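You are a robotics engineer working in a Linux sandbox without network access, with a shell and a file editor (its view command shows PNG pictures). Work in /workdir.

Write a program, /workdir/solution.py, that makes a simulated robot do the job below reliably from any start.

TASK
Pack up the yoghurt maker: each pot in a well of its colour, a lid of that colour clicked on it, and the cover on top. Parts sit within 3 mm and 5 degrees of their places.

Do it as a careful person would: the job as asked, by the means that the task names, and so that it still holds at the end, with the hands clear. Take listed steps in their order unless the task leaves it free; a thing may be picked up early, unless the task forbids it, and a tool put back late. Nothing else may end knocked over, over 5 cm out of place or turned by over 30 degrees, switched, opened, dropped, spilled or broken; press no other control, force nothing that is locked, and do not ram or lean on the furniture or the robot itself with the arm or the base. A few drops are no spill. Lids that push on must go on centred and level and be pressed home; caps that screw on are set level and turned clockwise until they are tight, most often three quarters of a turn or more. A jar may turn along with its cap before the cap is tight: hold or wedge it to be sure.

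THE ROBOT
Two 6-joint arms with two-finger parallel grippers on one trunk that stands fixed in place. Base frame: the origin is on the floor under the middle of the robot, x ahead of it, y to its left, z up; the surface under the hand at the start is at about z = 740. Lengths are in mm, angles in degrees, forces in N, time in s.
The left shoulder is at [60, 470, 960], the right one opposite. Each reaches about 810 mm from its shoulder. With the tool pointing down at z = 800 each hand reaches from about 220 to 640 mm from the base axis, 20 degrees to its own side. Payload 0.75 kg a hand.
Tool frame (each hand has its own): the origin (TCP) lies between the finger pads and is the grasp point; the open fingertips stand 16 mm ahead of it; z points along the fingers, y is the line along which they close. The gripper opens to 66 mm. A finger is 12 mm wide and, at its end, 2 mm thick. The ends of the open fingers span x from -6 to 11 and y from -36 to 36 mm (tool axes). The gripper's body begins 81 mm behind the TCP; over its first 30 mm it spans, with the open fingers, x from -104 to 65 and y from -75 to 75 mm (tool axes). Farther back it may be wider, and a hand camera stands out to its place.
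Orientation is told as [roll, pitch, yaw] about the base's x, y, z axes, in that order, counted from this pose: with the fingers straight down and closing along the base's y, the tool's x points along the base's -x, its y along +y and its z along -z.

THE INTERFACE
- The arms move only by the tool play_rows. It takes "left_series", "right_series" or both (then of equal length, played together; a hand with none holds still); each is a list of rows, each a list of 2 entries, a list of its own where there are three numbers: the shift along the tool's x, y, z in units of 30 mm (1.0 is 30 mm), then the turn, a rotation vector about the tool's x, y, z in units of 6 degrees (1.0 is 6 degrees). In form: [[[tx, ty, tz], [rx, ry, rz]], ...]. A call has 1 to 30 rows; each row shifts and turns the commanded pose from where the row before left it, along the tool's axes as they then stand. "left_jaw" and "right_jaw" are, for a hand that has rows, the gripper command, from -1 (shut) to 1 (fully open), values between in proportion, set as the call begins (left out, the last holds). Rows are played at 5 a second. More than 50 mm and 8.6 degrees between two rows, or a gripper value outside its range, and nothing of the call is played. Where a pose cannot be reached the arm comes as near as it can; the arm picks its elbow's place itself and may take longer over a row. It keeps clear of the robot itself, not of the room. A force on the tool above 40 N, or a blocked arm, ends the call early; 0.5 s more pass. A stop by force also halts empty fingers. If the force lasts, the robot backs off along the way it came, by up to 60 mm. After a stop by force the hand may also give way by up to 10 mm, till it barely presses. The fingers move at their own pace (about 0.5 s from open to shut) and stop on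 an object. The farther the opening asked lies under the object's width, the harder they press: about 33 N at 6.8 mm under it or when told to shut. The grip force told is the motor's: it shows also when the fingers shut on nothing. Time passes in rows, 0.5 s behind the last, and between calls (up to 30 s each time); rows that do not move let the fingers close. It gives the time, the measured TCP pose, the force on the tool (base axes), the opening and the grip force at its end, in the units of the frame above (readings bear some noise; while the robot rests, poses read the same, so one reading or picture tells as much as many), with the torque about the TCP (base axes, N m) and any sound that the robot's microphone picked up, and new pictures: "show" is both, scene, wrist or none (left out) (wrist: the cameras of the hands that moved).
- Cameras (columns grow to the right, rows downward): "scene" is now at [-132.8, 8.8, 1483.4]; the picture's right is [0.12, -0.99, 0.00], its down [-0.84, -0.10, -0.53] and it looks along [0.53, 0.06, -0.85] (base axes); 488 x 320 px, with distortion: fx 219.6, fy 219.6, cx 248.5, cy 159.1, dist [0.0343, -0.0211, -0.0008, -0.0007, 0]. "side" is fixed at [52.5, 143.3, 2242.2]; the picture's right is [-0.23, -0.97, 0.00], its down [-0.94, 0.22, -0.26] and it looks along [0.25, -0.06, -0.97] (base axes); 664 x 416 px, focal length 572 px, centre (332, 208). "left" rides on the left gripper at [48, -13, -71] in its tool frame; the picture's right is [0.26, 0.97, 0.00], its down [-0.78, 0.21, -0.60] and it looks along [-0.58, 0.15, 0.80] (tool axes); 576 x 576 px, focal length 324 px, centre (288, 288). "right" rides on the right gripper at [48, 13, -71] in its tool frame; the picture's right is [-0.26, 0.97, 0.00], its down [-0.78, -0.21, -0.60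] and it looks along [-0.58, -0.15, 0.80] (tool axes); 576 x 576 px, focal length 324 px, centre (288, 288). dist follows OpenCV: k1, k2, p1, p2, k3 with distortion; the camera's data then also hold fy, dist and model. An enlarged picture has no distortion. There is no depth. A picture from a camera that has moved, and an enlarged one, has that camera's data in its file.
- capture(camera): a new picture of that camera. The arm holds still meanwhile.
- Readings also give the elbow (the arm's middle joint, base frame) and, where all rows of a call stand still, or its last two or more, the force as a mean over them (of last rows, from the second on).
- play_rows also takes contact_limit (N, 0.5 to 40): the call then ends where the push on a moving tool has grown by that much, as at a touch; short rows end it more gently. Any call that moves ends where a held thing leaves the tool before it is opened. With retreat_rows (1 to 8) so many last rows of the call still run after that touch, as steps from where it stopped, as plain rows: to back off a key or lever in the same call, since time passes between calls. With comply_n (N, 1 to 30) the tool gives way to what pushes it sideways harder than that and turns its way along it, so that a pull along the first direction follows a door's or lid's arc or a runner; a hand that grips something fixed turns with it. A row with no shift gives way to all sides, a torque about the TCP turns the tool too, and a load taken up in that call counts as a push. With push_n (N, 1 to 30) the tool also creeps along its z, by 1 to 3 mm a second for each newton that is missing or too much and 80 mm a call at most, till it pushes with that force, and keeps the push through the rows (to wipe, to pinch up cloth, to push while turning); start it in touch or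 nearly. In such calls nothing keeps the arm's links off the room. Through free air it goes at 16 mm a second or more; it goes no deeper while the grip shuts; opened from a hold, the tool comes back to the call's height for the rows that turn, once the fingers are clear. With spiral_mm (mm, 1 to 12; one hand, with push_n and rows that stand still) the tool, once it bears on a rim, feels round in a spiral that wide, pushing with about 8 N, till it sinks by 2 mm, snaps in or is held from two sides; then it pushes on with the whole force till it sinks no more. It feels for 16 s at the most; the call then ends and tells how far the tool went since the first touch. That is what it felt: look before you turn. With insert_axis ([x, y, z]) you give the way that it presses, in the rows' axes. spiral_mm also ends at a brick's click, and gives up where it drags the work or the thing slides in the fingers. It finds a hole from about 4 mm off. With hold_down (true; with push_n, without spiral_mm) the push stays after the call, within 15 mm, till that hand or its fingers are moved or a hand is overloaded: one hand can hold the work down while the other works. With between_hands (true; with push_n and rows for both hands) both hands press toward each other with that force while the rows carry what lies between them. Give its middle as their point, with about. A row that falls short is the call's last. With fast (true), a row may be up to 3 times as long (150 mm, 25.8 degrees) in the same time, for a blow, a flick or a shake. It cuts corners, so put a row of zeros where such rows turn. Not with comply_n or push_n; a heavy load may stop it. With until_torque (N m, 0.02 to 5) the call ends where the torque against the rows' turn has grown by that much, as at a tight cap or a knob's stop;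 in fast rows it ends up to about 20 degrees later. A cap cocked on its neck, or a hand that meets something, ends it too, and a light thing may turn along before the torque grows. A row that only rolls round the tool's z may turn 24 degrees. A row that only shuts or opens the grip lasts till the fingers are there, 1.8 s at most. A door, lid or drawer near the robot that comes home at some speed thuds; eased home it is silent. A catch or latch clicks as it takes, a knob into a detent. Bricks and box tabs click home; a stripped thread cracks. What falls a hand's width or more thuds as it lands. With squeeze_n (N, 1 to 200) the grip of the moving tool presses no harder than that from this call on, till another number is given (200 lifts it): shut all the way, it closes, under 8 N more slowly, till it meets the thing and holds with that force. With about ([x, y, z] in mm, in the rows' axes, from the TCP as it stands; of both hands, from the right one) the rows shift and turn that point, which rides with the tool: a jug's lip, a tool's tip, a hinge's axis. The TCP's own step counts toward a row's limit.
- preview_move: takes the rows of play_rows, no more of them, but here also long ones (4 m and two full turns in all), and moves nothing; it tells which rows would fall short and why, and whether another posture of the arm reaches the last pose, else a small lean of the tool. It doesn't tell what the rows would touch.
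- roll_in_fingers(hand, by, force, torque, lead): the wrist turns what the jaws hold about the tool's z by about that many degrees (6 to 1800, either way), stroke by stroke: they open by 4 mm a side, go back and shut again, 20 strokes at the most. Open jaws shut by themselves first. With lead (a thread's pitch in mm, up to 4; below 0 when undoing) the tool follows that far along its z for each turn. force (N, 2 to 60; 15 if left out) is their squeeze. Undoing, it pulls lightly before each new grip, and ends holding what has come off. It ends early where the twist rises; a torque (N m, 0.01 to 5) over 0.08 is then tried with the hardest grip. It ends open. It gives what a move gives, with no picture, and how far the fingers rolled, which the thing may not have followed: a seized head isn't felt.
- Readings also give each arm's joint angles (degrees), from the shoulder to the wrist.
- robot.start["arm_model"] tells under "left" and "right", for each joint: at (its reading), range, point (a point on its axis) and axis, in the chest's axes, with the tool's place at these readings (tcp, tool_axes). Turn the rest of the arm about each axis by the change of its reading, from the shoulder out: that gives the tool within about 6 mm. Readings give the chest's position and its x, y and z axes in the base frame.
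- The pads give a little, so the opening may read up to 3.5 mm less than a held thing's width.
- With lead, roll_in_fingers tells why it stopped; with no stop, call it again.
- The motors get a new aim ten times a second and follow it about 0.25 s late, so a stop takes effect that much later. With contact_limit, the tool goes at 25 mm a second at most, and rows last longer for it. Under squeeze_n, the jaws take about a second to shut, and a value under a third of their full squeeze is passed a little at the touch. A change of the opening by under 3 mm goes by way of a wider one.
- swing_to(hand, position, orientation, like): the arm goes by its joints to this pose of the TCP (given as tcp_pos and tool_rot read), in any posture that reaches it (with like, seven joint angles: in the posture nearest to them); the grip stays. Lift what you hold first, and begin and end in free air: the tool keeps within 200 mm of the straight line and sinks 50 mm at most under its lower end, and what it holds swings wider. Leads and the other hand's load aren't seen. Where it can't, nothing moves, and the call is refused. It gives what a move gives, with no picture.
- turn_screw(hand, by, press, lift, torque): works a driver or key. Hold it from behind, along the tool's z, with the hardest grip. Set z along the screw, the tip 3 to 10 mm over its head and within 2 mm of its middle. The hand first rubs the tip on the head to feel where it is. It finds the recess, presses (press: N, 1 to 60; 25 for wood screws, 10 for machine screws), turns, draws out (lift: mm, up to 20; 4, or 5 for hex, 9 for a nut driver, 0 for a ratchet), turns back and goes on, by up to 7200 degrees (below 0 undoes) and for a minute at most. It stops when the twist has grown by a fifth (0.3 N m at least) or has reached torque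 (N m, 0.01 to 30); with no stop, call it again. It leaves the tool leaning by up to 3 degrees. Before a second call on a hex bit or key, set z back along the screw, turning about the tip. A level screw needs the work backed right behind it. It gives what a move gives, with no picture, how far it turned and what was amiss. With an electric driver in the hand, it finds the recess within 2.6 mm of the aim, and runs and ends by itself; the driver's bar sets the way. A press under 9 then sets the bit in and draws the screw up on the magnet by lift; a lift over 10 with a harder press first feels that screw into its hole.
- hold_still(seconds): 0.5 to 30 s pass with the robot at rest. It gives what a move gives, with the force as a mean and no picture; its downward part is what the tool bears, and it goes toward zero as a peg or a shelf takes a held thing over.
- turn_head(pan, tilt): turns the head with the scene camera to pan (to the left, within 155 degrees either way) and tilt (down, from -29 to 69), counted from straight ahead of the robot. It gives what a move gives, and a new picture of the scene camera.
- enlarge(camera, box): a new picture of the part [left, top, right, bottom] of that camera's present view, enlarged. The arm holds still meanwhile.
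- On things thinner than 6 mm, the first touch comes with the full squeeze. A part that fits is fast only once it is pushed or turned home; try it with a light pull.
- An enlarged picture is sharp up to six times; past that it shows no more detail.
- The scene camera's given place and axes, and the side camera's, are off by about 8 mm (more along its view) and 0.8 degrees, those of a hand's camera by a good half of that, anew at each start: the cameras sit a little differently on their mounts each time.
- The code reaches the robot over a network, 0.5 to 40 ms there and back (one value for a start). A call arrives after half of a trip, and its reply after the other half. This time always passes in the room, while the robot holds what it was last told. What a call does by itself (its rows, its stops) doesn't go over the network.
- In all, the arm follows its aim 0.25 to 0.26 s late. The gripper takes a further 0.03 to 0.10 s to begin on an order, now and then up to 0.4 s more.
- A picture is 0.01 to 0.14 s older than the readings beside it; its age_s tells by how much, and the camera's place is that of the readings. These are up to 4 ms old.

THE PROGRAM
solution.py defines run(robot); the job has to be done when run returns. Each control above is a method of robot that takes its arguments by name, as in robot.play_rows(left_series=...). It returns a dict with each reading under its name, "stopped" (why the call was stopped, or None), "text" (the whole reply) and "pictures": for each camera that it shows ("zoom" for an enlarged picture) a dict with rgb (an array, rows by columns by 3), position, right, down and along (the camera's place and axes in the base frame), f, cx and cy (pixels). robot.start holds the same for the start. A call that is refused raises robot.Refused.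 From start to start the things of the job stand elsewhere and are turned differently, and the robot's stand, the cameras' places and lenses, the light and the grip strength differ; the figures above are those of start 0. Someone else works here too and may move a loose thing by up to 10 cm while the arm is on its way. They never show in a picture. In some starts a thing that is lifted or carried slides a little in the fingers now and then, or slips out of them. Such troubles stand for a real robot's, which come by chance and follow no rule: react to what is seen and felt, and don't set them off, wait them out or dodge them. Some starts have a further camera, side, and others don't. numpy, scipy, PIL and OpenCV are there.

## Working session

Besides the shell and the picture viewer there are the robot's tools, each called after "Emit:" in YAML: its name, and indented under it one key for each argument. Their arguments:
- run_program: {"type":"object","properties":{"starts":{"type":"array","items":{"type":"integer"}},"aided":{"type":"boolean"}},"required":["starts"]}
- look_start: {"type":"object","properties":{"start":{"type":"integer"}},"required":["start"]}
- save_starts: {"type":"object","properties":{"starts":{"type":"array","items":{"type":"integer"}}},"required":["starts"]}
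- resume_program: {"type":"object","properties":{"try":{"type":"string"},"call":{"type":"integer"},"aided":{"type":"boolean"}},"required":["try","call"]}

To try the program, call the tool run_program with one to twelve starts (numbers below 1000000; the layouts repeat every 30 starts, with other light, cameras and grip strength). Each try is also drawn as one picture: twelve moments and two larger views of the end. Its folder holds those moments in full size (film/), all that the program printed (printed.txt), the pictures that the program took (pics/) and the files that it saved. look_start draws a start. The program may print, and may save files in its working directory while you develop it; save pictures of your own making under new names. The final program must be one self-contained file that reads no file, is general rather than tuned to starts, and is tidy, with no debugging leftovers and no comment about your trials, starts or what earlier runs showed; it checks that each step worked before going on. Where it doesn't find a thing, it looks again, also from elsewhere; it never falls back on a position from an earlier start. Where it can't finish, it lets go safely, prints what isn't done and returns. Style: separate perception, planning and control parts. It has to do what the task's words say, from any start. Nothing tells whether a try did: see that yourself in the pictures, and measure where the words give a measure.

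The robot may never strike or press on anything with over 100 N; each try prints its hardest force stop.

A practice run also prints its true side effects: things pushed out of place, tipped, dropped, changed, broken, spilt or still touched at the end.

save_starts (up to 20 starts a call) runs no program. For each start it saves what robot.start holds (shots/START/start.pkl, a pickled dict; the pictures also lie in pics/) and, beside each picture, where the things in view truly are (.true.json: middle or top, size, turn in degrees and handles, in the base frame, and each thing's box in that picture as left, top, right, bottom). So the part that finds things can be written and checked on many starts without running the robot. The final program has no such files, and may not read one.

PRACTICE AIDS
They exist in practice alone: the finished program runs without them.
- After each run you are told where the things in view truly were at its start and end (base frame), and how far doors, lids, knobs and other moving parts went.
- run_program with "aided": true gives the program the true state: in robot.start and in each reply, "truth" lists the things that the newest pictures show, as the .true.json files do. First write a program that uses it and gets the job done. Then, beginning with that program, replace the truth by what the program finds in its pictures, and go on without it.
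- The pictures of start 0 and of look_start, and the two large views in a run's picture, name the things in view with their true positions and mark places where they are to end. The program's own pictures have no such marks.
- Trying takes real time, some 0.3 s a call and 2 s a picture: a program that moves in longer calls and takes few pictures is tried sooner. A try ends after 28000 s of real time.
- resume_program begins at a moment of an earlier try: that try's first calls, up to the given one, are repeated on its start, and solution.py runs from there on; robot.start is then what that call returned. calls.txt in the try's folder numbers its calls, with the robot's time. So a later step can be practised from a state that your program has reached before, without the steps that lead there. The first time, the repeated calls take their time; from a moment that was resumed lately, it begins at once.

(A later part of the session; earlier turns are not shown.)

```bash
cd /workdir && ls && wc -l src/*
```

```text
B
L
S
build.py
env.sh
exp1.py
exp10.py
exp2.py
exp3.py
exp4.py
exp5.py
exp6.py
exp7.py
exp8.py
exp9.py
full.py
pics
runs
sc1.py
sc2.py
shots
solution.py
src
src_v1
start0
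tools
views
   166 src/a_geometry.py
   222 src/b_shapes.py
   268 src/c_percep.py
   458 src/c_world.py
   313 src/d_plan.py
   200 src/e_control.py
   162 src/f_watch.py
   199 src/g_handle.py
    88 src/h_job.py
     5 src/i_run.txt
    41 src/z_dev.py
  2122 total
```

```bash
cd /workdir && cat env.sh S L; ls tools runs | head -150; cat build.py
```

```text
export OMP_NUM_THREADS=1 OPENBLAS_NUM_THREADS=1 MALLOC_TRIM_THRESHOLD_=1000000000 MALLOC_MMAP_THRESHOLD_=1000000000
#!/bin/bash
cd /workdir; python tools/s.py "$@"
#!/bin/bash
# L [glob]: the log of the newest run
cat $( (ls -d /workdir/runs/*${1}*; [ -n "$1" ] && ls -d /workdir/runs/${1} 2>/dev/null) | tail -1)/log.txt | cut -c1-${2:-200}
runs:
003_start0
004_start13
004_start29
005_start13
006_start29
007_start1
007_start10
008_start1
009_start1
010_start1
011_start1
011_start40
012_start1
013_start1
014_start1
015_start1
016_start1
017_start1
018_start0
018_start2
018_start3
018_start4
018_start5
018_start6
019_start0
020_start0
021_start1
021_start3
021_start4
021_start5
022_start1
022_start11
022_start3
022_start7
022_start8
022_start9
023_start11
024_start11
025_start12
025_start13
025_start14
025_start15
025_start16
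025_start17
025_start18
025_start19
025_start20
025_start21
025_start22
025_start23
026_start21
027_start16
028_start23
029_start23
030_start23
031_start21
031_start24
031_start25
031_start26
031_start27
031_start28
031_start29
031_start32
031_start36
031_start44
031_start46
031_start70

tools:
an1.py
an2.py
an3.py
an4.py
bench.py
bench2.py
c.py
cal_base.py
cal_fing.py
cal_parts.py
cal_pot.py
col.py
cov.py
ed.py
ih.py
ih2.py
ih3.py
j.py
kin.py
lead.py
load.py
m.py
m2.py
mont.py
ov_pot.py
probe_survey.py
r.py
reach.py
s.py
short.py
summ.py
t1.py
t2.py
t3.py
t4.py
v.py
v2.py
vis.py
"""build.py [exp file] [try call]: dev build; build.py final: the program alone"""
import sys,glob,re,pickle,base64
src=''.join(open(f).read() for f in sorted(glob.glob('src/[a-h]_*.py')))
def records(run):
    with open(f'runs/{run}/rec.pkl','rb') as h:
        while True:
            try: yield pickle.load(h)
            except EOFError: return
if __name__=='__main__':
    a=sys.argv[1:]; res=''
    if a==['final']:
        out=''.join(l for l in src.splitlines(True) if 'LOG' not in l)+open('src/i_run.txt').read()
        compile(out,'solution.py','exec'); assert not re.search(r'_time|_tb|CALLS',out); open('solution.py','w').write(out); print(len(out.splitlines()),'lines'); sys.exit()
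    if len(a)>1:
        n=int(a[2]); st=pickle.load(open(f"shots/{int(a[1].split('start')[1].split('_')[0])%30}/start.pkl",'rb'))
        for p in st['pictures'].values(): p['rgb']=None
        state=[e for e in records(a[1]) if e['n']==n+1][0]['state']; res=base64.b64encode(pickle.dumps((n,st,state))).decode()
    open('solution.py','w').write(src+open('src/z_dev.py').read()+f'RESUME={res!r}\n'+open(a[0]).read())
    compile(open('solution.py').read(),'solution.py','exec')
```

```bash
cd /workdir && cat src/a_geometry.py src/b_shapes.py
```

```text
"""Packs up the yoghurt maker: pots into wells of their colour, lids clicked on, cover on top.

Parts: geometry, perception, calibration, planning, control, and the job that ties them together.
Lengths are in mm. Poses are 4x4 matrices. Joint angles and planning angles are in degrees.
"""
from collections import namedtuple
from dataclasses import dataclass
from itertools import islice

import cv2
import numpy as np
from scipy.ndimage import gaussian_filter1d
from scipy.optimize import least_squares, lsq_linear
from scipy.sparse import csr_matrix
from scipy.sparse.csgraph import dijkstra
from scipy.spatial import ConvexHull, KDTree
from scipy.spatial.transform import Rotation

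# ======================================================================================
# Geometry
# ======================================================================================

UP = np.array([0.0, 0.0, 1.0])
FINGERS_DOWN = np.diag([-1.0, 1.0, -1.0])


def rot(axis, degrees):
    """Rotation matrix, or a stack of them, about axis 0, 1 or 2."""
    angle = np.radians(np.asarray(degrees, float))
    i, j = (axis + 1) % 3, (axis + 2) % 3
    matrix = np.zeros(angle.shape + (3, 3))
    matrix[..., axis, axis] = 1
    matrix[..., i, i] = matrix[..., j, j] = np.cos(angle)
    matrix[..., j, i] = np.sin(angle)
    matrix[..., i, j] = -np.sin(angle)
    return matrix


def frame(rotation=np.eye(3), position=(0, 0, 0)):
    rotation, position = np.asarray(rotation, float), np.asarray(position, float)
    pose = np.zeros(np.broadcast_shapes(rotation.shape[:-2], position.shape[:-1]) + (4, 4))
    pose[..., :3, :3] = rotation
    pose[..., :3, 3] = position
    pose[..., 3, 3] = 1
    return pose


def inverse(pose):
    return np.linalg.inv(pose)


def apply(pose, points):
    """Points (n x 3) carried by a pose or by a stack of poses."""
    points = np.asarray(points, float)
    shift = pose[..., :3, 3] if points.ndim == 1 else pose[..., None, :3, 3]
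    return points @ np.swapaxes(pose[..., :3, :3], -1, -2) + shift


def shifted(pose, shift):
    return frame(pose[..., :3, :3], pose[..., :3, 3] + shift)


def swung(pose, rotation, point):
    """The pose turned about one of its own points."""
    return pose @ frame(rotation, point - rotation @ point)


def twist_to_pose(twist):
    """A twist is a rotation vector in degrees followed by a shift."""
    return frame(cv2.Rodrigues(np.radians(twist[:3]))[0], twist[3:])


def pose_to_twist(pose):
    return np.r_[Rotation.from_matrix(pose[:3, :3]).as_rotvec(degrees=True), pose[:3, 3]]


def norm(vectors):
    return np.linalg.norm(vectors, axis=-1)


def unit(vectors):
    return vectors / (norm(vectors)[..., None] + 1e-12)


def angle_between(a, b):
    return float(np.degrees(np.arccos(np.clip(unit(a) @ unit(b), -1, 1))))


def turn_onto(a, b):
    """The least rotation that takes direction a to direction b."""
    return cv2.Rodrigues(unit(np.cross(a, b)) * np.radians(angle_between(a, b)))[0]


def heading_of(vector):
    return np.degrees(np.arctan2(vector[..., 1], vector[..., 0]))


def grid(*axes):
    return np.stack(np.meshgrid(*axes, indexing="ij"), axis=-1).reshape(-1, len(axes)).astype(float)


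def spokes(count):
    angle = np.linspace(0, 2 * np.pi, count, endpoint=False)
    return np.c_[np.cos(angle), np.sin(angle), np.zeros(count)]


def outline(points):
    """The sides of the points' convex outline on the table, each as its outward normal and offset."""
    return ConvexHull(points[:, :2]).equations


def beyond(sides, points):
    """How far each point lies outside an outline; negative inside."""
    return (points[..., :2] @ sides[:, :2].T + sides[:, 2]).max(-1)


def resampled(path, stations, at):
    """A path given at stations, read off at other values."""
    return np.stack([np.interp(at, stations, column) for column in np.transpose(path)], axis=-1)


class Kinematics:
    """Closed-form kinematics of one arm, with its dimensions taken from the robot's own model."""

    def __init__(self, start, side):
        model = start["arm_model"][side]
        point = np.array(model["point"])
        upper_arm = point[3] - point[1]
        self.sign = np.sign(model["axis"][0][2])
        self.shoulder = point[1] + np.round(start["chest position"])
        self.upper = norm(upper_arm)
        self.fore = norm(point[5] - point[3])
        self.hand = norm(model["tcp"] - point[5])
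        ahead = upper_arm @ rot(2, self.sign * model["at"][0])[:, 0]
        self.crank = np.degrees(np.arctan2(ahead, upper_arm[2])) - model["at"][1]
        self.limits = np.delete(np.array(model["range"]), 2, axis=0)

    def forward(self, q):
        q = np.moveaxis(np.asarray(q, float), -1, 0)
        waist = rot(2, self.sign * q[0])
        forearm = waist @ rot(1, q[1] + q[2])
        tool = forearm @ rot(2, self.sign * q[3]) @ rot(1, q[4]) @ rot(2, self.sign * q[5])
        elbow = self.shoulder + (waist @ rot(1, q[1] + self.crank))[..., 2] * self.upper
        return frame(tool, elbow + forearm[..., 2] * self.fore + tool[..., 2] * self.hand)

    def wrist(self, pose):
        """The wrist's centre, counted from the shoulder."""
        return pose[..., :3, 3] - pose[..., :3, 2] * self.hand - self.shoulder

    def inverse(self, pose):
        wrist = self.wrist(pose)
        cosine = (norm(wrist) ** 2 - self.upper ** 2 - self.fore ** 2) / (2 * self.upper * self.fore)
        bend = np.arccos(np.clip(cosine, -1, 1))
        lean = (np.arctan2(norm(wrist[..., :2]), wrist[..., 2])
                - np.arctan2(self.fore * np.sin(bend), self.upper + self.fore * np.cos(bend)))
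        waist, lean, bend = heading_of(wrist), np.degrees(lean), np.degrees(bend)
        rest = np.swapaxes(rot(2, waist) @ rot(1, lean + bend), -1, -2) @ pose[..., :3, :3]
        return np.stack([self.sign * waist, lean - self.crank, bend + self.crank,
                         self.sign * heading_of(rest[..., 2]),
                         np.degrees(np.arccos(np.clip(rest[..., 2, 2], -1, 1))),
                         self.sign * heading_of(rest[..., 2, :] * [-1, 1, 1])], axis=-1)

    def bearing(self, point):
        return heading_of(np.asarray(point)[..., :2] - self.shoulder[:2])


# ======================================================================================
# Shapes. Each part's frame stands in the middle of its underside, z up.
# ======================================================================================

COLOURS = ("red", "yellow", "blue")
RED, YELLOW, BLUE, WHITE, DARK = range(5)
TABLE_Z = 740.0
STAND_FRONT, STAND_TOP = 198.0, 850.0  # the robot's own stand, with a margin

POT_RADIUS, POT_HEIGHT, POT_SHOULDER = 27.0, 69.0, 60.0
NECK_RADIUS, MOUTH_RADIUS, NECK_CHAMFER = 24.2, 20.5, 1.2
LID_RADIUS, LID_HEIGHT, LID_ROUNDING = 28.5, 14.5, 0.8
LID_SEAT_Z = 60.5
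BASE_SIZE = np.array([244.0, 186.0, 54.0])
DECK_Z, RING_Z, WELL_FLOOR_Z, SLEEVE_Z = 45.7, 47.3, 21.5, 20.0
RING_RADIUS, WELL_RADIUS = 33.0, 28.45
WELLS = np.array([[70.0, 39, 0], [0, 39, 0], [-70, 39, 0], [70, -39, 0], [0, -39, 0], [-70, -39, 0]])
WELL_COLOURS = (YELLOW, RED, BLUE, BLUE, YELLOW, RED)
COVER_SIZE = np.array([234.0, 176.0, 64.2])
HANDLE_SIZE, HANDLE_ROUNDING = np.array([49.7, 13.8, 19.8]), 2.9
GRAZING = 0.15  # a face that is turned less than this toward the eye shows no colour of its own
BOARD_SIZE = np.array([290.0, 290.0, 8.0])
OPEN_GAP, FINGERTIP_Z = 66.0, 16.08
GRIP_POINT = np.array([2.5, 0, 8])  # the middle of the pads, in the tool frame


class Cylinder(namedtuple("Cylinder", "radius bottom top")):
    def distance(self, points):
        return distance_outside(np.stack([norm(points[..., :2]) - self.radius,
                                          np.maximum(self.bottom - points[..., 2], points[..., 2] - self.top)], -1))

    def hides(self, points, eye, margin):
        ray = points - eye
        rise = np.where(abs(ray[:, 2]) < 1e-6, 1e-6, ray[:, 2])
        enter, leave = np.sort([(self.bottom - margin - eye[2]) / rise, (self.top + margin - eye[2]) / rise], axis=0)
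        enter, leave = np.maximum(enter, 0), np.minimum(leave, 1)
        nearest = np.clip(-(ray[:, :2] @ eye[:2]) / ((ray[:, :2] ** 2).sum(1) + 1e-9), enter, leave)
        return (enter < leave) & (norm(eye[:2] + ray[:, :2] * nearest[:, None]) < self.radius + margin)

    def edge_points(self):
        return np.vstack([spokes(16) * self.radius + z * UP for z in (self.bottom, self.top)])


class Box(namedtuple("Box", "low high")):
    @classmethod
    def standing(cls, size, z=0.0):
        return cls(size * [-0.5, -0.5, 0] + z * UP, size * [0.5, 0.5, 1] + z * UP)

    def distance(self, points):
        return distance_outside(np.maximum(self.low - points, points - self.high))

    def hides(self, points, eye, margin):
        ray = points - eye
        ray = np.where(abs(ray) < 1e-6, 1e-6, ray)
        enter, leave = np.sort([(self.low - margin - eye) / ray, (self.high + margin - eye) / ray], axis=0)
        return np.maximum(enter.max(1), 0) < np.minimum(leave.min(1), 1)

    def edge_points(self):
        points = grid(*np.linspace(self.low, self.high, 9).T)
        return points[((points == self.low) | (points == self.high)).sum(1) > 1]


def distance_outside(excess):
    return norm(np.maximum(excess, 0)) + np.minimum(excess.max(-1), 0)


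def finger_section(gap, back):
    """Lowest and highest corner of a finger's cross-section, this far back from its tip."""
    taper = min(back, 60)
    return (np.array([-1.3 - 0.343 * taper, gap / 2, FINGERTIP_Z - back]),
            np.array([7.9 + 0.171 * taper, gap / 2 + 2.8 + 0.522 * taper, FINGERTIP_Z - back]))


def hand_points(gap):
    """Points on the fingers, the gripper's body and its camera, in the tool frame."""
    sections = (finger_section(gap, back) for back in (0, 6, 12, 19, 27, 38, 55, 75))
    finger = np.vstack([grid(np.linspace(low[0], high[0], 3), [low[1], high[1]], [low[2]]) for low, high in sections])
    body = [grid([-30, 0, 30], np.linspace(-75, 75, 7), [-81]), grid([-104, -80, -55], [-40, -20, 0, 20, 40], [-81]),
            grid([-104, 65], [-32, 0, 32], [-81, -115]), grid([40, 62], [-25, 0, 25], [-66]),
            grid([-45, 45], [-40, 0, 40], [-150, -200])]
    return np.vstack([finger, finger * [1, -1, 1], *body])


def finger_boxes(gap):
    boxes = []
    for front, back in ((0, 12), (12, 27), (27, 50), (50, 95)):
        low, high = finger_section(gap, back)
        high[2] = FINGERTIP_Z - front
        boxes += [Box(low, high), Box(np.array([low[0], -high[1], low[2]]), np.array([high[0], -low[1], high[2]]))]
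    return boxes


# Points on edges between one of a part's colours and something else: where each lies, the way the
# edge runs, the way that leads out of the colour, the colour, and how far the edge is trusted.
Marks = namedtuple("Marks", "point along out colour trust")


def join(many):
    return Marks(*(np.concatenate(field) for field in zip(*many)))


def choose(marks, which):
    return Marks(*(field[which] for field in marks))


def reverse(marks):
    return marks._replace(out=-marks.out)


def line_marks(points, along, out, colour):
    ones = np.ones((len(points), 1))
    return Marks(points, ones * along, ones * out, np.full(len(points), colour), ones[:, 0])


def circle_marks(radius, z, colour, count=72):
    radial = spokes(count)
    return line_marks(radial * radius + z * UP, np.cross(UP, radial), radial, colour)


def outline_marks(profile, eye, colour):
    """Outline of a convex turned solid; the profile lists (radius, z) from the bottom up."""
    profile = np.array(profile, float)
    step = np.diff(profile, axis=0)
    normals = np.vstack([[0, -1], unit(step[:, ::-1] * [1, -1]), [0, 1]])
    found = []
    for k, (radius, z) in enumerate(profile):
        ring = circle_marks(radius, z, colour)
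        below, above = (ring.out * n[0] + n[1] * UP for n in normals[k:k + 2])
        sight = eye - ring.point
        on_outline = ((below * sight).sum(1) > 0) != ((above * sight).sum(1) > 0)
        found.append(choose(ring._replace(out=below + above), on_outline))
        if k < len(step) and step[k, 0] == 0 and norm(eye[:2]) > radius:
            heights = np.arange(z + 1, z + step[k, 1], 2.5)[:, None]
            for side in (-1, 1):
                out = rot(2, heading_of(eye) + side * np.degrees(np.arccos(radius / norm(eye[:2]))))[:, 0]
                found.append(line_marks(out * radius + heights * UP, UP, out, colour))
    return join(found)


def radius_at(z, eye, points):
    """How far from the axis the lines of sight through these points cross the height z."""
    drop = points[:, 2:] - eye[2]
    return norm((eye + (points - eye) * (z - eye[2]) / np.where(abs(drop) < 1e-6, 1e-6, drop))[:, :2])


def hole_marks(radius, bottom, top, eye, colour):
    """Outline of what shows through a round hole."""
    rims = [(circle_marks(radius, z, colour), other) for z, other in ((top, bottom), (bottom, top))]
    return join([choose(rim, radius_at(other, eye, rim.point) < radius - 0.3) for rim, other in rims])


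def pot_marks(eye, colour):
    """The glossy wall mirrors its surroundings near its outline, so the neck's edges count for more."""
    body = outline_marks([(POT_RADIUS - 1.5, 0), (POT_RADIUS, 1.5), (POT_RADIUS, POT_SHOULDER)], eye, colour)
    body = choose(body, ~Cylinder(NECK_RADIUS, POT_SHOULDER + 1, POT_HEIGHT - 1).hides(body.point, eye, 1))
    neck = outline_marks([(NECK_RADIUS, POT_SHOULDER), (NECK_RADIUS, POT_HEIGHT - NECK_CHAMFER),
                          (NECK_RADIUS - NECK_CHAMFER, POT_HEIGHT)], eye, colour)
    neck = choose(neck, (radius_at(POT_SHOULDER, eye, neck.point) < POT_RADIUS - 1) & (eye[2] > POT_HEIGHT))
    mouth = hole_marks(MOUTH_RADIUS, POT_SHOULDER, POT_HEIGHT, eye, WHITE)
    mouth = choose(mouth, unit(eye - mouth.point)[:, 2] > 0.2)
    wall_trust = 0.03 if len(mouth.point) > 20 else 0.3
    body = body._replace(trust=np.where(body.point[:, 2] < POT_SHOULDER, wall_trust, 1.0))
    return join([body, reverse(neck), reverse(mouth)])


def lid_marks(eye, colour):
    arc = np.radians([0, 30, 60, 90])
    corner = np.c_[LID_RADIUS - LID_ROUNDING * (1 - np.cos(arc)), LID_HEIGHT - LID_ROUNDING * (1 - np.sin(arc))]
    return outline_marks([(LID_RADIUS, 0), *corner], eye, colour)


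def base_marks(eye, _):
    found = []
    for well, colour in zip(WELLS, WELL_COLOURS):
        ring = join([outline_marks([(RING_RADIUS, DECK_Z), (RING_RADIUS, RING_Z)], eye - well, colour),
                     reverse(hole_marks(WELL_RADIUS, SLEEVE_Z, RING_Z, eye - well, colour))])
        found.append(ring._replace(point=ring.point + well))
    return join(found)


def cover_marks(eye, colour):
    """Outline of the cover's handle, a box with rounded edges, less the faces that only mirror their surroundings."""
    middle = (COVER_SIZE[2] + HANDLE_SIZE[2] / 2) * UP
    half, axes, found = HANDLE_SIZE / 2 - HANDLE_ROUNDING, np.eye(3), []
    for k in range(3):
        run = np.linspace(-half[k], half[k], int(half[k]) + 6)[:, None] * axes[k]
        for a, b in ((s * axes[k - 1], t * axes[k - 2]) for s in (-1, 1) for t in (-1, 1)):
            core = middle + (a + b) * half
            hidden, shown = sorted((a, b), key=lambda face: unit(eye - middle) @ face)
            least, most = (unit(eye - middle - face * HANDLE_SIZE / 2) @ face for face in (hidden, shown))
            if least < GRAZING < most:
                out = unit(np.cross(axes[k], eye - core))
                out = out * np.sign(out @ hidden)
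                marks = line_marks(core + run + out * HANDLE_ROUNDING, axes[k], out, colour)
                found.append(marks._replace(trust=marks.trust * np.clip(min(most - GRAZING, GRAZING - least) / 0.2, 0.1, 1)))
    return join(found)


def finger_marks(_, colour):
    """The outline of the open fingers as the hand's camera sees it, in the tool frame."""
    half, back, found = OPEN_GAP / 2, np.linspace(2, 32, 30)[:, None], []
    for mirror in ([1, 1, 1], [1, -1, 1]):
        for start, along, run, out in (([7.91, half + 2.8], [0.171, 0.522, -1], back, [0, 1, 1]),
                                       ([-1.26, half - 0.22], [-0.343, 0.09, -1], back, [-1, -1, 0]),
                                       ([0.5, half], [1, 0, 0], back[::2] / 6, [0, -1, 1])):
            points = np.r_[start, FINGERTIP_Z] + run * along
            found.append(line_marks(points * mirror, np.multiply(along, mirror), np.multiply(out, mirror), colour))
    return join(found)


Shape = namedtuple("Shape", "marks height solids")
SHAPES = {
    "pot": Shape(pot_marks, POT_HEIGHT,
                 [Cylinder(POT_RADIUS, 0, POT_SHOULDER), Cylinder(NECK_RADIUS, POT_SHOULDER, POT_HEIGHT)]),
    "lid": Shape(lid_marks, LID_HEIGHT, [Cylinder(LID_RADIUS, 0, LID_HEIGHT)]),
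    "base": Shape(base_marks, RING_Z, [Box.standing(BASE_SIZE)]),
    "cover": Shape(cover_marks, COVER_SIZE[2] + HANDLE_SIZE[2],
                   [Box.standing(COVER_SIZE), Box.standing(HANDLE_SIZE, COVER_SIZE[2])]),
    "fingers": Shape(finger_marks, 0, []),
}
```

```bash
cd /workdir && cat src/c_percep.py
```

```text
# ======================================================================================
# Perception: pictures, and parts fitted to their edges
# ======================================================================================

HUES = np.array([[0.62, -0.21], [0.48, 0.115], [-0.52, 0.02]])
WORK_AREA = np.array([[210.0, -700], [820, 1000]])
OVERHEAD_MM = 1.25


class Sighting(namedtuple("Sighting", "pose weight shown support")):
    """A fitted pose, its weight matrix, the share of the edges open to view, and the share of these found."""

    @property
    def merit(self):
        return self.support * self.shown ** 0.3


def sample(image, pixels):
    flat = pixels.reshape(-1, pixels.shape[-2], 2).astype(np.float32)
    values = cv2.remap(image, flat, None, cv2.INTER_LINEAR, borderMode=cv2.BORDER_REPLICATE)
    return values.reshape(pixels.shape[:-1] + image.shape[2:])


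def chroma(rgb, floor):
    total = rgb.sum(-1) + floor
    return (rgb[..., 0] - rgb[..., 2]) / total, (rgb[..., 1] - (rgb[..., 0] + rgb[..., 2]) / 2) / total


def falling(lines):
    return (lines[:, 4:-12] - lines[:, 12:-4] + lines[:, 6:-10] - lines[:, 10:-6]) / 2


def told_pose(picture):
    axes = np.array([picture["right"], picture["down"], picture["along"]]).T
    return frame(Rotation.from_matrix(axes).as_matrix(), picture["position"])


class Lens:
    """A pinhole camera at a pose."""

    def __init__(self, picture, pose):
        self.pose, self.focal = pose, picture["f"]
        self.centre = np.array([picture["cx"], picture["cy"]]) - 0.5
        self.size = np.array(picture["rgb"].shape[1::-1])

    @property
    def eye(self):
        return self.pose[:3, 3]

    @property
    def matrix(self):
        """Takes directions in the world to homogeneous pixels."""
        return np.c_[np.eye(3, 2) * self.focal, np.r_[self.centre, 1]] @ self.pose[:3, :3].T

    def project(self, points):
        """Pixels of points given in the camera's frame."""
        return points[..., :2] / np.maximum(points[..., 2:], 1e-3) * self.focal + self.centre

    def pixels(self, points):
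        return self.project(apply(inverse(self.pose), points))

    def at_height(self, pixels, z):
        ray = np.insert((pixels - self.centre) / self.focal, 2, 1, axis=-1) @ self.pose[:3, :3].T
        return self.eye + ray * (z - self.eye[2]) / np.minimum(ray[..., 2:], -1e-3)

    def holds(self, pixels, margin=4):
        return ((pixels > margin) & (pixels < self.size - 1 - margin)).all(-1)

    def normals(self, pose, marks):
        """Pixels of the marks of a part at this pose in the camera's frame, and the way out of each edge."""
        pixels = self.project(apply(pose, marks.point))
        along, out = (self.project(apply(pose, marks.point + 0.1 * way)) - pixels for way in (marks.along, marks.out))
        normal = unit(along[:, ::-1] * [1, -1])
        return pixels, normal * np.sign((normal * out).sum(1))[:, None]


class View(Lens):
    """A white-balanced picture with a map of how strongly each colour shows."""

    def __init__(self, picture, pose):
        super().__init__(picture, pose)
        rgb = picture["rgb"].astype(np.float32)
        self.image = rgb / self._white(rgb)
        smooth = cv2.GaussianBlur(self.image, (0, 0), 0.7)
        warm, green = chroma(smooth, 0.12)
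        self.maps = []
        for hue in HUES:
            way = unit(hue).astype(np.float32)
            along, across = warm * way[0] + green * way[1], abs(green * way[0] - warm * way[1])
            strength = np.clip((along / float(norm(hue)) - 0.15) / 0.5, 0, 1)
            self.maps.append(strength * np.clip((0.3 * along + 0.02 - across) / 0.04, 0, 1))
        palest, brightest = smooth.min(2), smooth.max(2)
        self.maps.append(np.log(palest + 0.04) / 1.8)
        self.maps.append(np.clip((0.45 - brightest) / 0.3, 0, 1))
        self.green = (green > 0.05) & (abs(warm) < 0.15) & (brightest > 0.2)

    @staticmethod
    def _white(rgb):
        pixels = rgb[::3, ::3].reshape(-1, 3)
        warm, green = chroma(pixels, 1)
        grey = pixels[(abs(warm - 0.03) < 0.2) & (abs(green) < 0.035) & (pixels.sum(1) > 90)]
        if len(grey) < 0.01 * len(pixels):
            return np.float32(np.percentile(pixels, 95) + 1)
        return np.median(grey[grey.sum(1) >= np.median(grey.sum(1))], axis=0)

    def edges(self, kind, pixels, normals, colours, reach):
        """Seeks along each normal where its colour ends; gives the places and which were found.

        Gloss washes colours out, so it also counts where something paler begins, or where glare ends.
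        """
        steps = np.arange(-reach - 4, reach + 4.01, 0.5)
        lines = pixels[:, None] + normals[:, None] * steps[:, None]
        level = np.zeros(lines.shape[:2], np.float32)
        for colour in np.unique(colours):
            level[colours == colour] = sample(self.maps[colour], lines[colours == colour])
        fall = falling(level)
        if kind in ("pot", "lid"):
            paling = -falling(sample(self.maps[WHITE], lines)) * (colours != WHITE)[:, None]
            fall = np.maximum(fall, 0.45 * np.tanh(paling / 0.1))
        if kind in ("lid", "cover"):
            dimming = falling(sample(self.image, lines)).max(2) * (sample(self.maps[DARK], lines[:, 14:-2]) < 0.5)
            fall = np.maximum(fall, 0.45 * np.tanh(dimming / 0.3))
        best = np.argmax(fall * np.exp(-0.5 * (steps[8:-8] / (1.2 * reach)) ** 2), axis=1)
        offset, span = steps[8:-8][best], np.arange(-2.5, 2.51, 0.5)
        for _ in range(2):
            rgb = sample(self.image, pixels[:, None] + normals[:, None] * (offset[:, None] + span)[..., None])
            inside, outside = rgb[:, :2].mean(1, keepdims=True), rgb[:, -2:].mean(1, keepdims=True)
            contrast = inside - outside
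            share = np.clip(((rgb - outside) * contrast).sum(2) / ((contrast ** 2).sum(2) + 1e-6), 0, 1)
            offset = offset + np.clip((share[:, 1:] + share[:, :-1]).sum(1) / 4 - 2.5, -1.5, 1.5)
        found = pixels + normals * offset[:, None]
        return found, (fall[np.arange(len(best)), best] > 0.33) & self.holds(found)


def overhead(pictures, pose):
    """Joins pictures taken from one pose into a view of the work area that looks straight down."""
    eye = pose[:3, 3]
    width, height = (np.ptp(WORK_AREA, axis=0)[::-1] / OVERHEAD_MM + 120).astype(int)
    centre = np.array([width, height]) / 2 - (eye[:2] - WORK_AREA.mean(0))[::-1] / OVERHEAD_MM
    total = np.full((height, width, 4), 1e-6, np.float32)
    joined = {"rgb": total, "f": (eye[2] - TABLE_Z) / OVERHEAD_MM, "cx": centre[0], "cy": centre[1]}
    down = Lens(joined, frame([[0, -1, 0], [-1, 0, 0], [0, 0, -1]], eye))
    for picture in pictures:
        lens = Lens(picture, pose @ inverse(told_pose(pictures[0])) @ told_pose(picture))
        across, along = (np.clip(np.minimum(np.arange(n), np.arange(n)[::-1]), 0, 20) for n in lens.size)
        weighted = np.float32(np.insert(picture["rgb"], 3, 1, axis=2) * np.minimum.outer(along, across)[..., None])
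        total += cv2.warpPerspective(weighted, down.matrix @ inverse(lens.matrix), (width, height))
    return View({**joined, "rgb": total[..., :3] / (total[..., 3:] + 1e-3)}, down.pose)


def marks_in_view(lens, kind, colour, pose, hidden):
    """The marks that a camera can see of a part at this pose in its frame, and the trust in all of them."""
    marks = SHAPES[kind].marks(inverse(pose)[:3, 3], colour)
    points = apply(pose, marks.point)
    shows = lens.holds(lens.project(points)) & (points[:, 2] > 20)
    if hidden and shows.any():
        shows &= ~hidden(apply(lens.pose, points), lens.eye)
    return choose(marks, shows), marks.trust.sum()


def fit(view, kind, colour, guess, spread, reach, hidden=None):
    """Fits a part's edges to a view, from a guessed pose in the world.

    spread is the guess's uncertainty as a twist about the part's top, reach how far to seek (mm),
    and hidden(points, eye) tells which points of the world other things hide.
    """
    height = SHAPES[kind].height
    start = pose = inverse(view.pose) @ guess
    about_top = np.eye(6)
    about_top[3, 1], about_top[4, 0] = np.radians([height, -height])
    prior = about_top.T @ np.diag(1 / np.asarray(spread, float) ** 2) @ about_top
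    scale = view.focal / max(apply(pose, height * UP)[2], 40)
    reach, last = max(reach * scale, 4), False
    while not last:
        last, reach = reach <= 3, max(round(reach), 3)
        marks, whole = marks_in_view(view, kind, colour, pose, hidden)
        if len(marks.point) < 12:
            return Sighting(guess, None, 0, 0)
        pixels, normals = view.normals(pose, marks)
        edges, found = view.edges(kind, pixels, normals, marks.colour, reach)
        beside = np.where(found[:, None], edges, pixels) + np.where(marks.colour == WHITE, -2, 4)[:, None] * normals
        clear = sample(view.maps[DARK], beside) < 0.85
        shown = marks.trust[clear].sum()
        points, trust, edges, normals = (field[found & clear] for field in (marks.point, marks.trust, edges, normals))
        if len(points) < 12:
            return Sighting(guess, None, shown / whole, 0)
        noise = np.hypot(0.3, 0.1 * scale) * np.sqrt(max(1, len(points) / 25))
        for _ in range(5):
            seen = apply(pose, points)
            miss = ((view.project(seen) - edges) * normals).sum(1)
            slope = np.c_[normals, -(normals * seen[:, :2]).sum(1) / seen[:, 2]] * view.focal / seen[:, 2:]
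            slope = slope @ pose[:3, :3]
            jacobian = np.c_[np.radians(np.cross(points, slope)), slope]
            share = trust / (1 + (miss / (reach / 4)) ** 2) ** 2 / (noise * reach / 3) ** 2
            weight = jacobian.T @ (jacobian * share[:, None])
            pull = jacobian.T @ (miss * share) + prior @ pose_to_twist(inverse(start) @ pose)
            pose = pose @ twist_to_pose(-np.linalg.solve(weight + prior, pull))
        reach *= 0.62
    matched = trust[abs(miss) < max(1.0, 0.5 * scale)].sum()
    if colour in (RED, YELLOW, BLUE):
        within = pixels + np.linspace(0.1, 0.9, 5)[:, None, None] * (pixels.mean(0) - pixels)
        matched *= min(sample(view.maps[colour], within).mean() / 0.2, 1)
    return Sighting(view.pose @ pose, weight, shown / whole, matched / shown)


def match(view, kind, colour, guess, reach, hidden=None):
    """Slides a guessed pose across the line of sight, by up to reach; gives the best score and its pose."""
    pose = inverse(view.pose) @ guess
    depth = apply(pose, SHAPES[kind].height * UP)[2]
    marks, _ = marks_in_view(view, kind, colour, pose, hidden)
    if depth < 30 or len(marks.point) < 12:
        return 0, guess
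    marks = choose(marks, slice(None, None, 1 + len(marks.point) // 120))
    pixels, normals = view.normals(pose, marks)
    scale, trust = view.focal / depth, np.maximum(marks.trust, 0.5)
    band = max(1.5, 1.3 * scale)
    steps = np.arange(-reach * scale, reach * scale + band / 2, band * 0.7)
    shifts = grid(steps, steps)[:, None]
    score = -0.03 * (norm(shifts[:, 0]) / (reach * scale)) ** 2
    for colour in np.unique(marks.colour):
        some = marks.colour == colour
        places = shifts + pixels[some]
        inside, outside = (sample(view.maps[colour], places + way * band * normals[some]) for way in (-1, 1))
        score += (np.clip(inside - outside, -1, 1) * view.holds(places, 0)) @ trust[some] / (trust.sum() + 10)
    return score.max(), shifted(guess, view.pose[:3, :3] @ np.r_[shifts[score.argmax(), 0] / scale, 0])


def align(view, kind, colour, guess, reach, hidden=None):
    return match(view, kind, colour, guess, reach, hidden)[1]


def shortlist(view, kind, colour, guesses, reach, count, hidden=None):
    """The guesses that match best, aligned."""
    matches = [match(view, kind, colour, guess, reach, hidden) for guess in guesses]
    return [pose for _, pose in sorted(matches, key=lambda found: -found[0])[:count]]


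def find_base(view, hidden=None):
    """Searches an overhead view for the pattern of coloured rings."""
    step, z = 3.0, TABLE_Z + RING_Z
    xs, ys = (np.arange(low, high, step) for low, high in WORK_AREA.T)
    pixels = view.pixels(grid(xs, ys, [z])).reshape(len(xs), len(ys), 2)
    radius = norm(grid(range(-14, 15), range(-14, 15))).reshape(29, 29) * step
    ring, around = abs(radius - 30) < 3.5, abs(radius - 38.5) < 3
    kernel = (ring / ring.sum() - around / around.sum()).astype(np.float32)
    rings = [np.pad(cv2.filter2D(sample(tint, pixels), -1, kernel), 30) for tint in view.maps[:3]]
    best = (0, 0, 0)
    for yaw in range(0, 360, 3):
        starts = np.round(WELLS @ rot(2, yaw).T / step).astype(int) + 30
        score = sum(rings[colour][i:i + len(xs), j:j + len(ys)] for (i, j, _), colour in zip(starts, WELL_COLOURS))
        best = max(best, (score.max(), score.argmax(), yaw))
    guess = frame(rot(2, best[2]), [xs[best[1] // len(ys)], ys[best[1] % len(ys)], TABLE_Z])
    return fit(view, "base", None, guess, [0.5, 0.5, 5, 8, 8, 3], 6, hidden)


def find_boards(view):
    """The green boards in an overhead view, each as a pose and a box."""
    mask = cv2.morphologyEx(view.green.astype(np.uint8), cv2.MORPH_OPEN, np.ones((5, 5)))
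    mask = cv2.morphologyEx(mask, cv2.MORPH_CLOSE, np.ones((21, 21)))
    boards = []
    for outline in cv2.findContours(mask, cv2.RETR_EXTERNAL, cv2.CHAIN_APPROX_SIMPLE)[0]:
        if cv2.contourArea(outline) * OVERHEAD_MM ** 2 > 0.15 * BOARD_SIZE[:2].prod():
            points = view.at_height(outline[:, 0], TABLE_Z + BOARD_SIZE[2])
            middle, size, yaw = cv2.minAreaRect(points[:, :2].astype(np.float32))
            boards.append((frame(rot(2, yaw), [*middle, TABLE_Z]), Box.standing(np.r_[size, BOARD_SIZE[2]])))
    return boards
```

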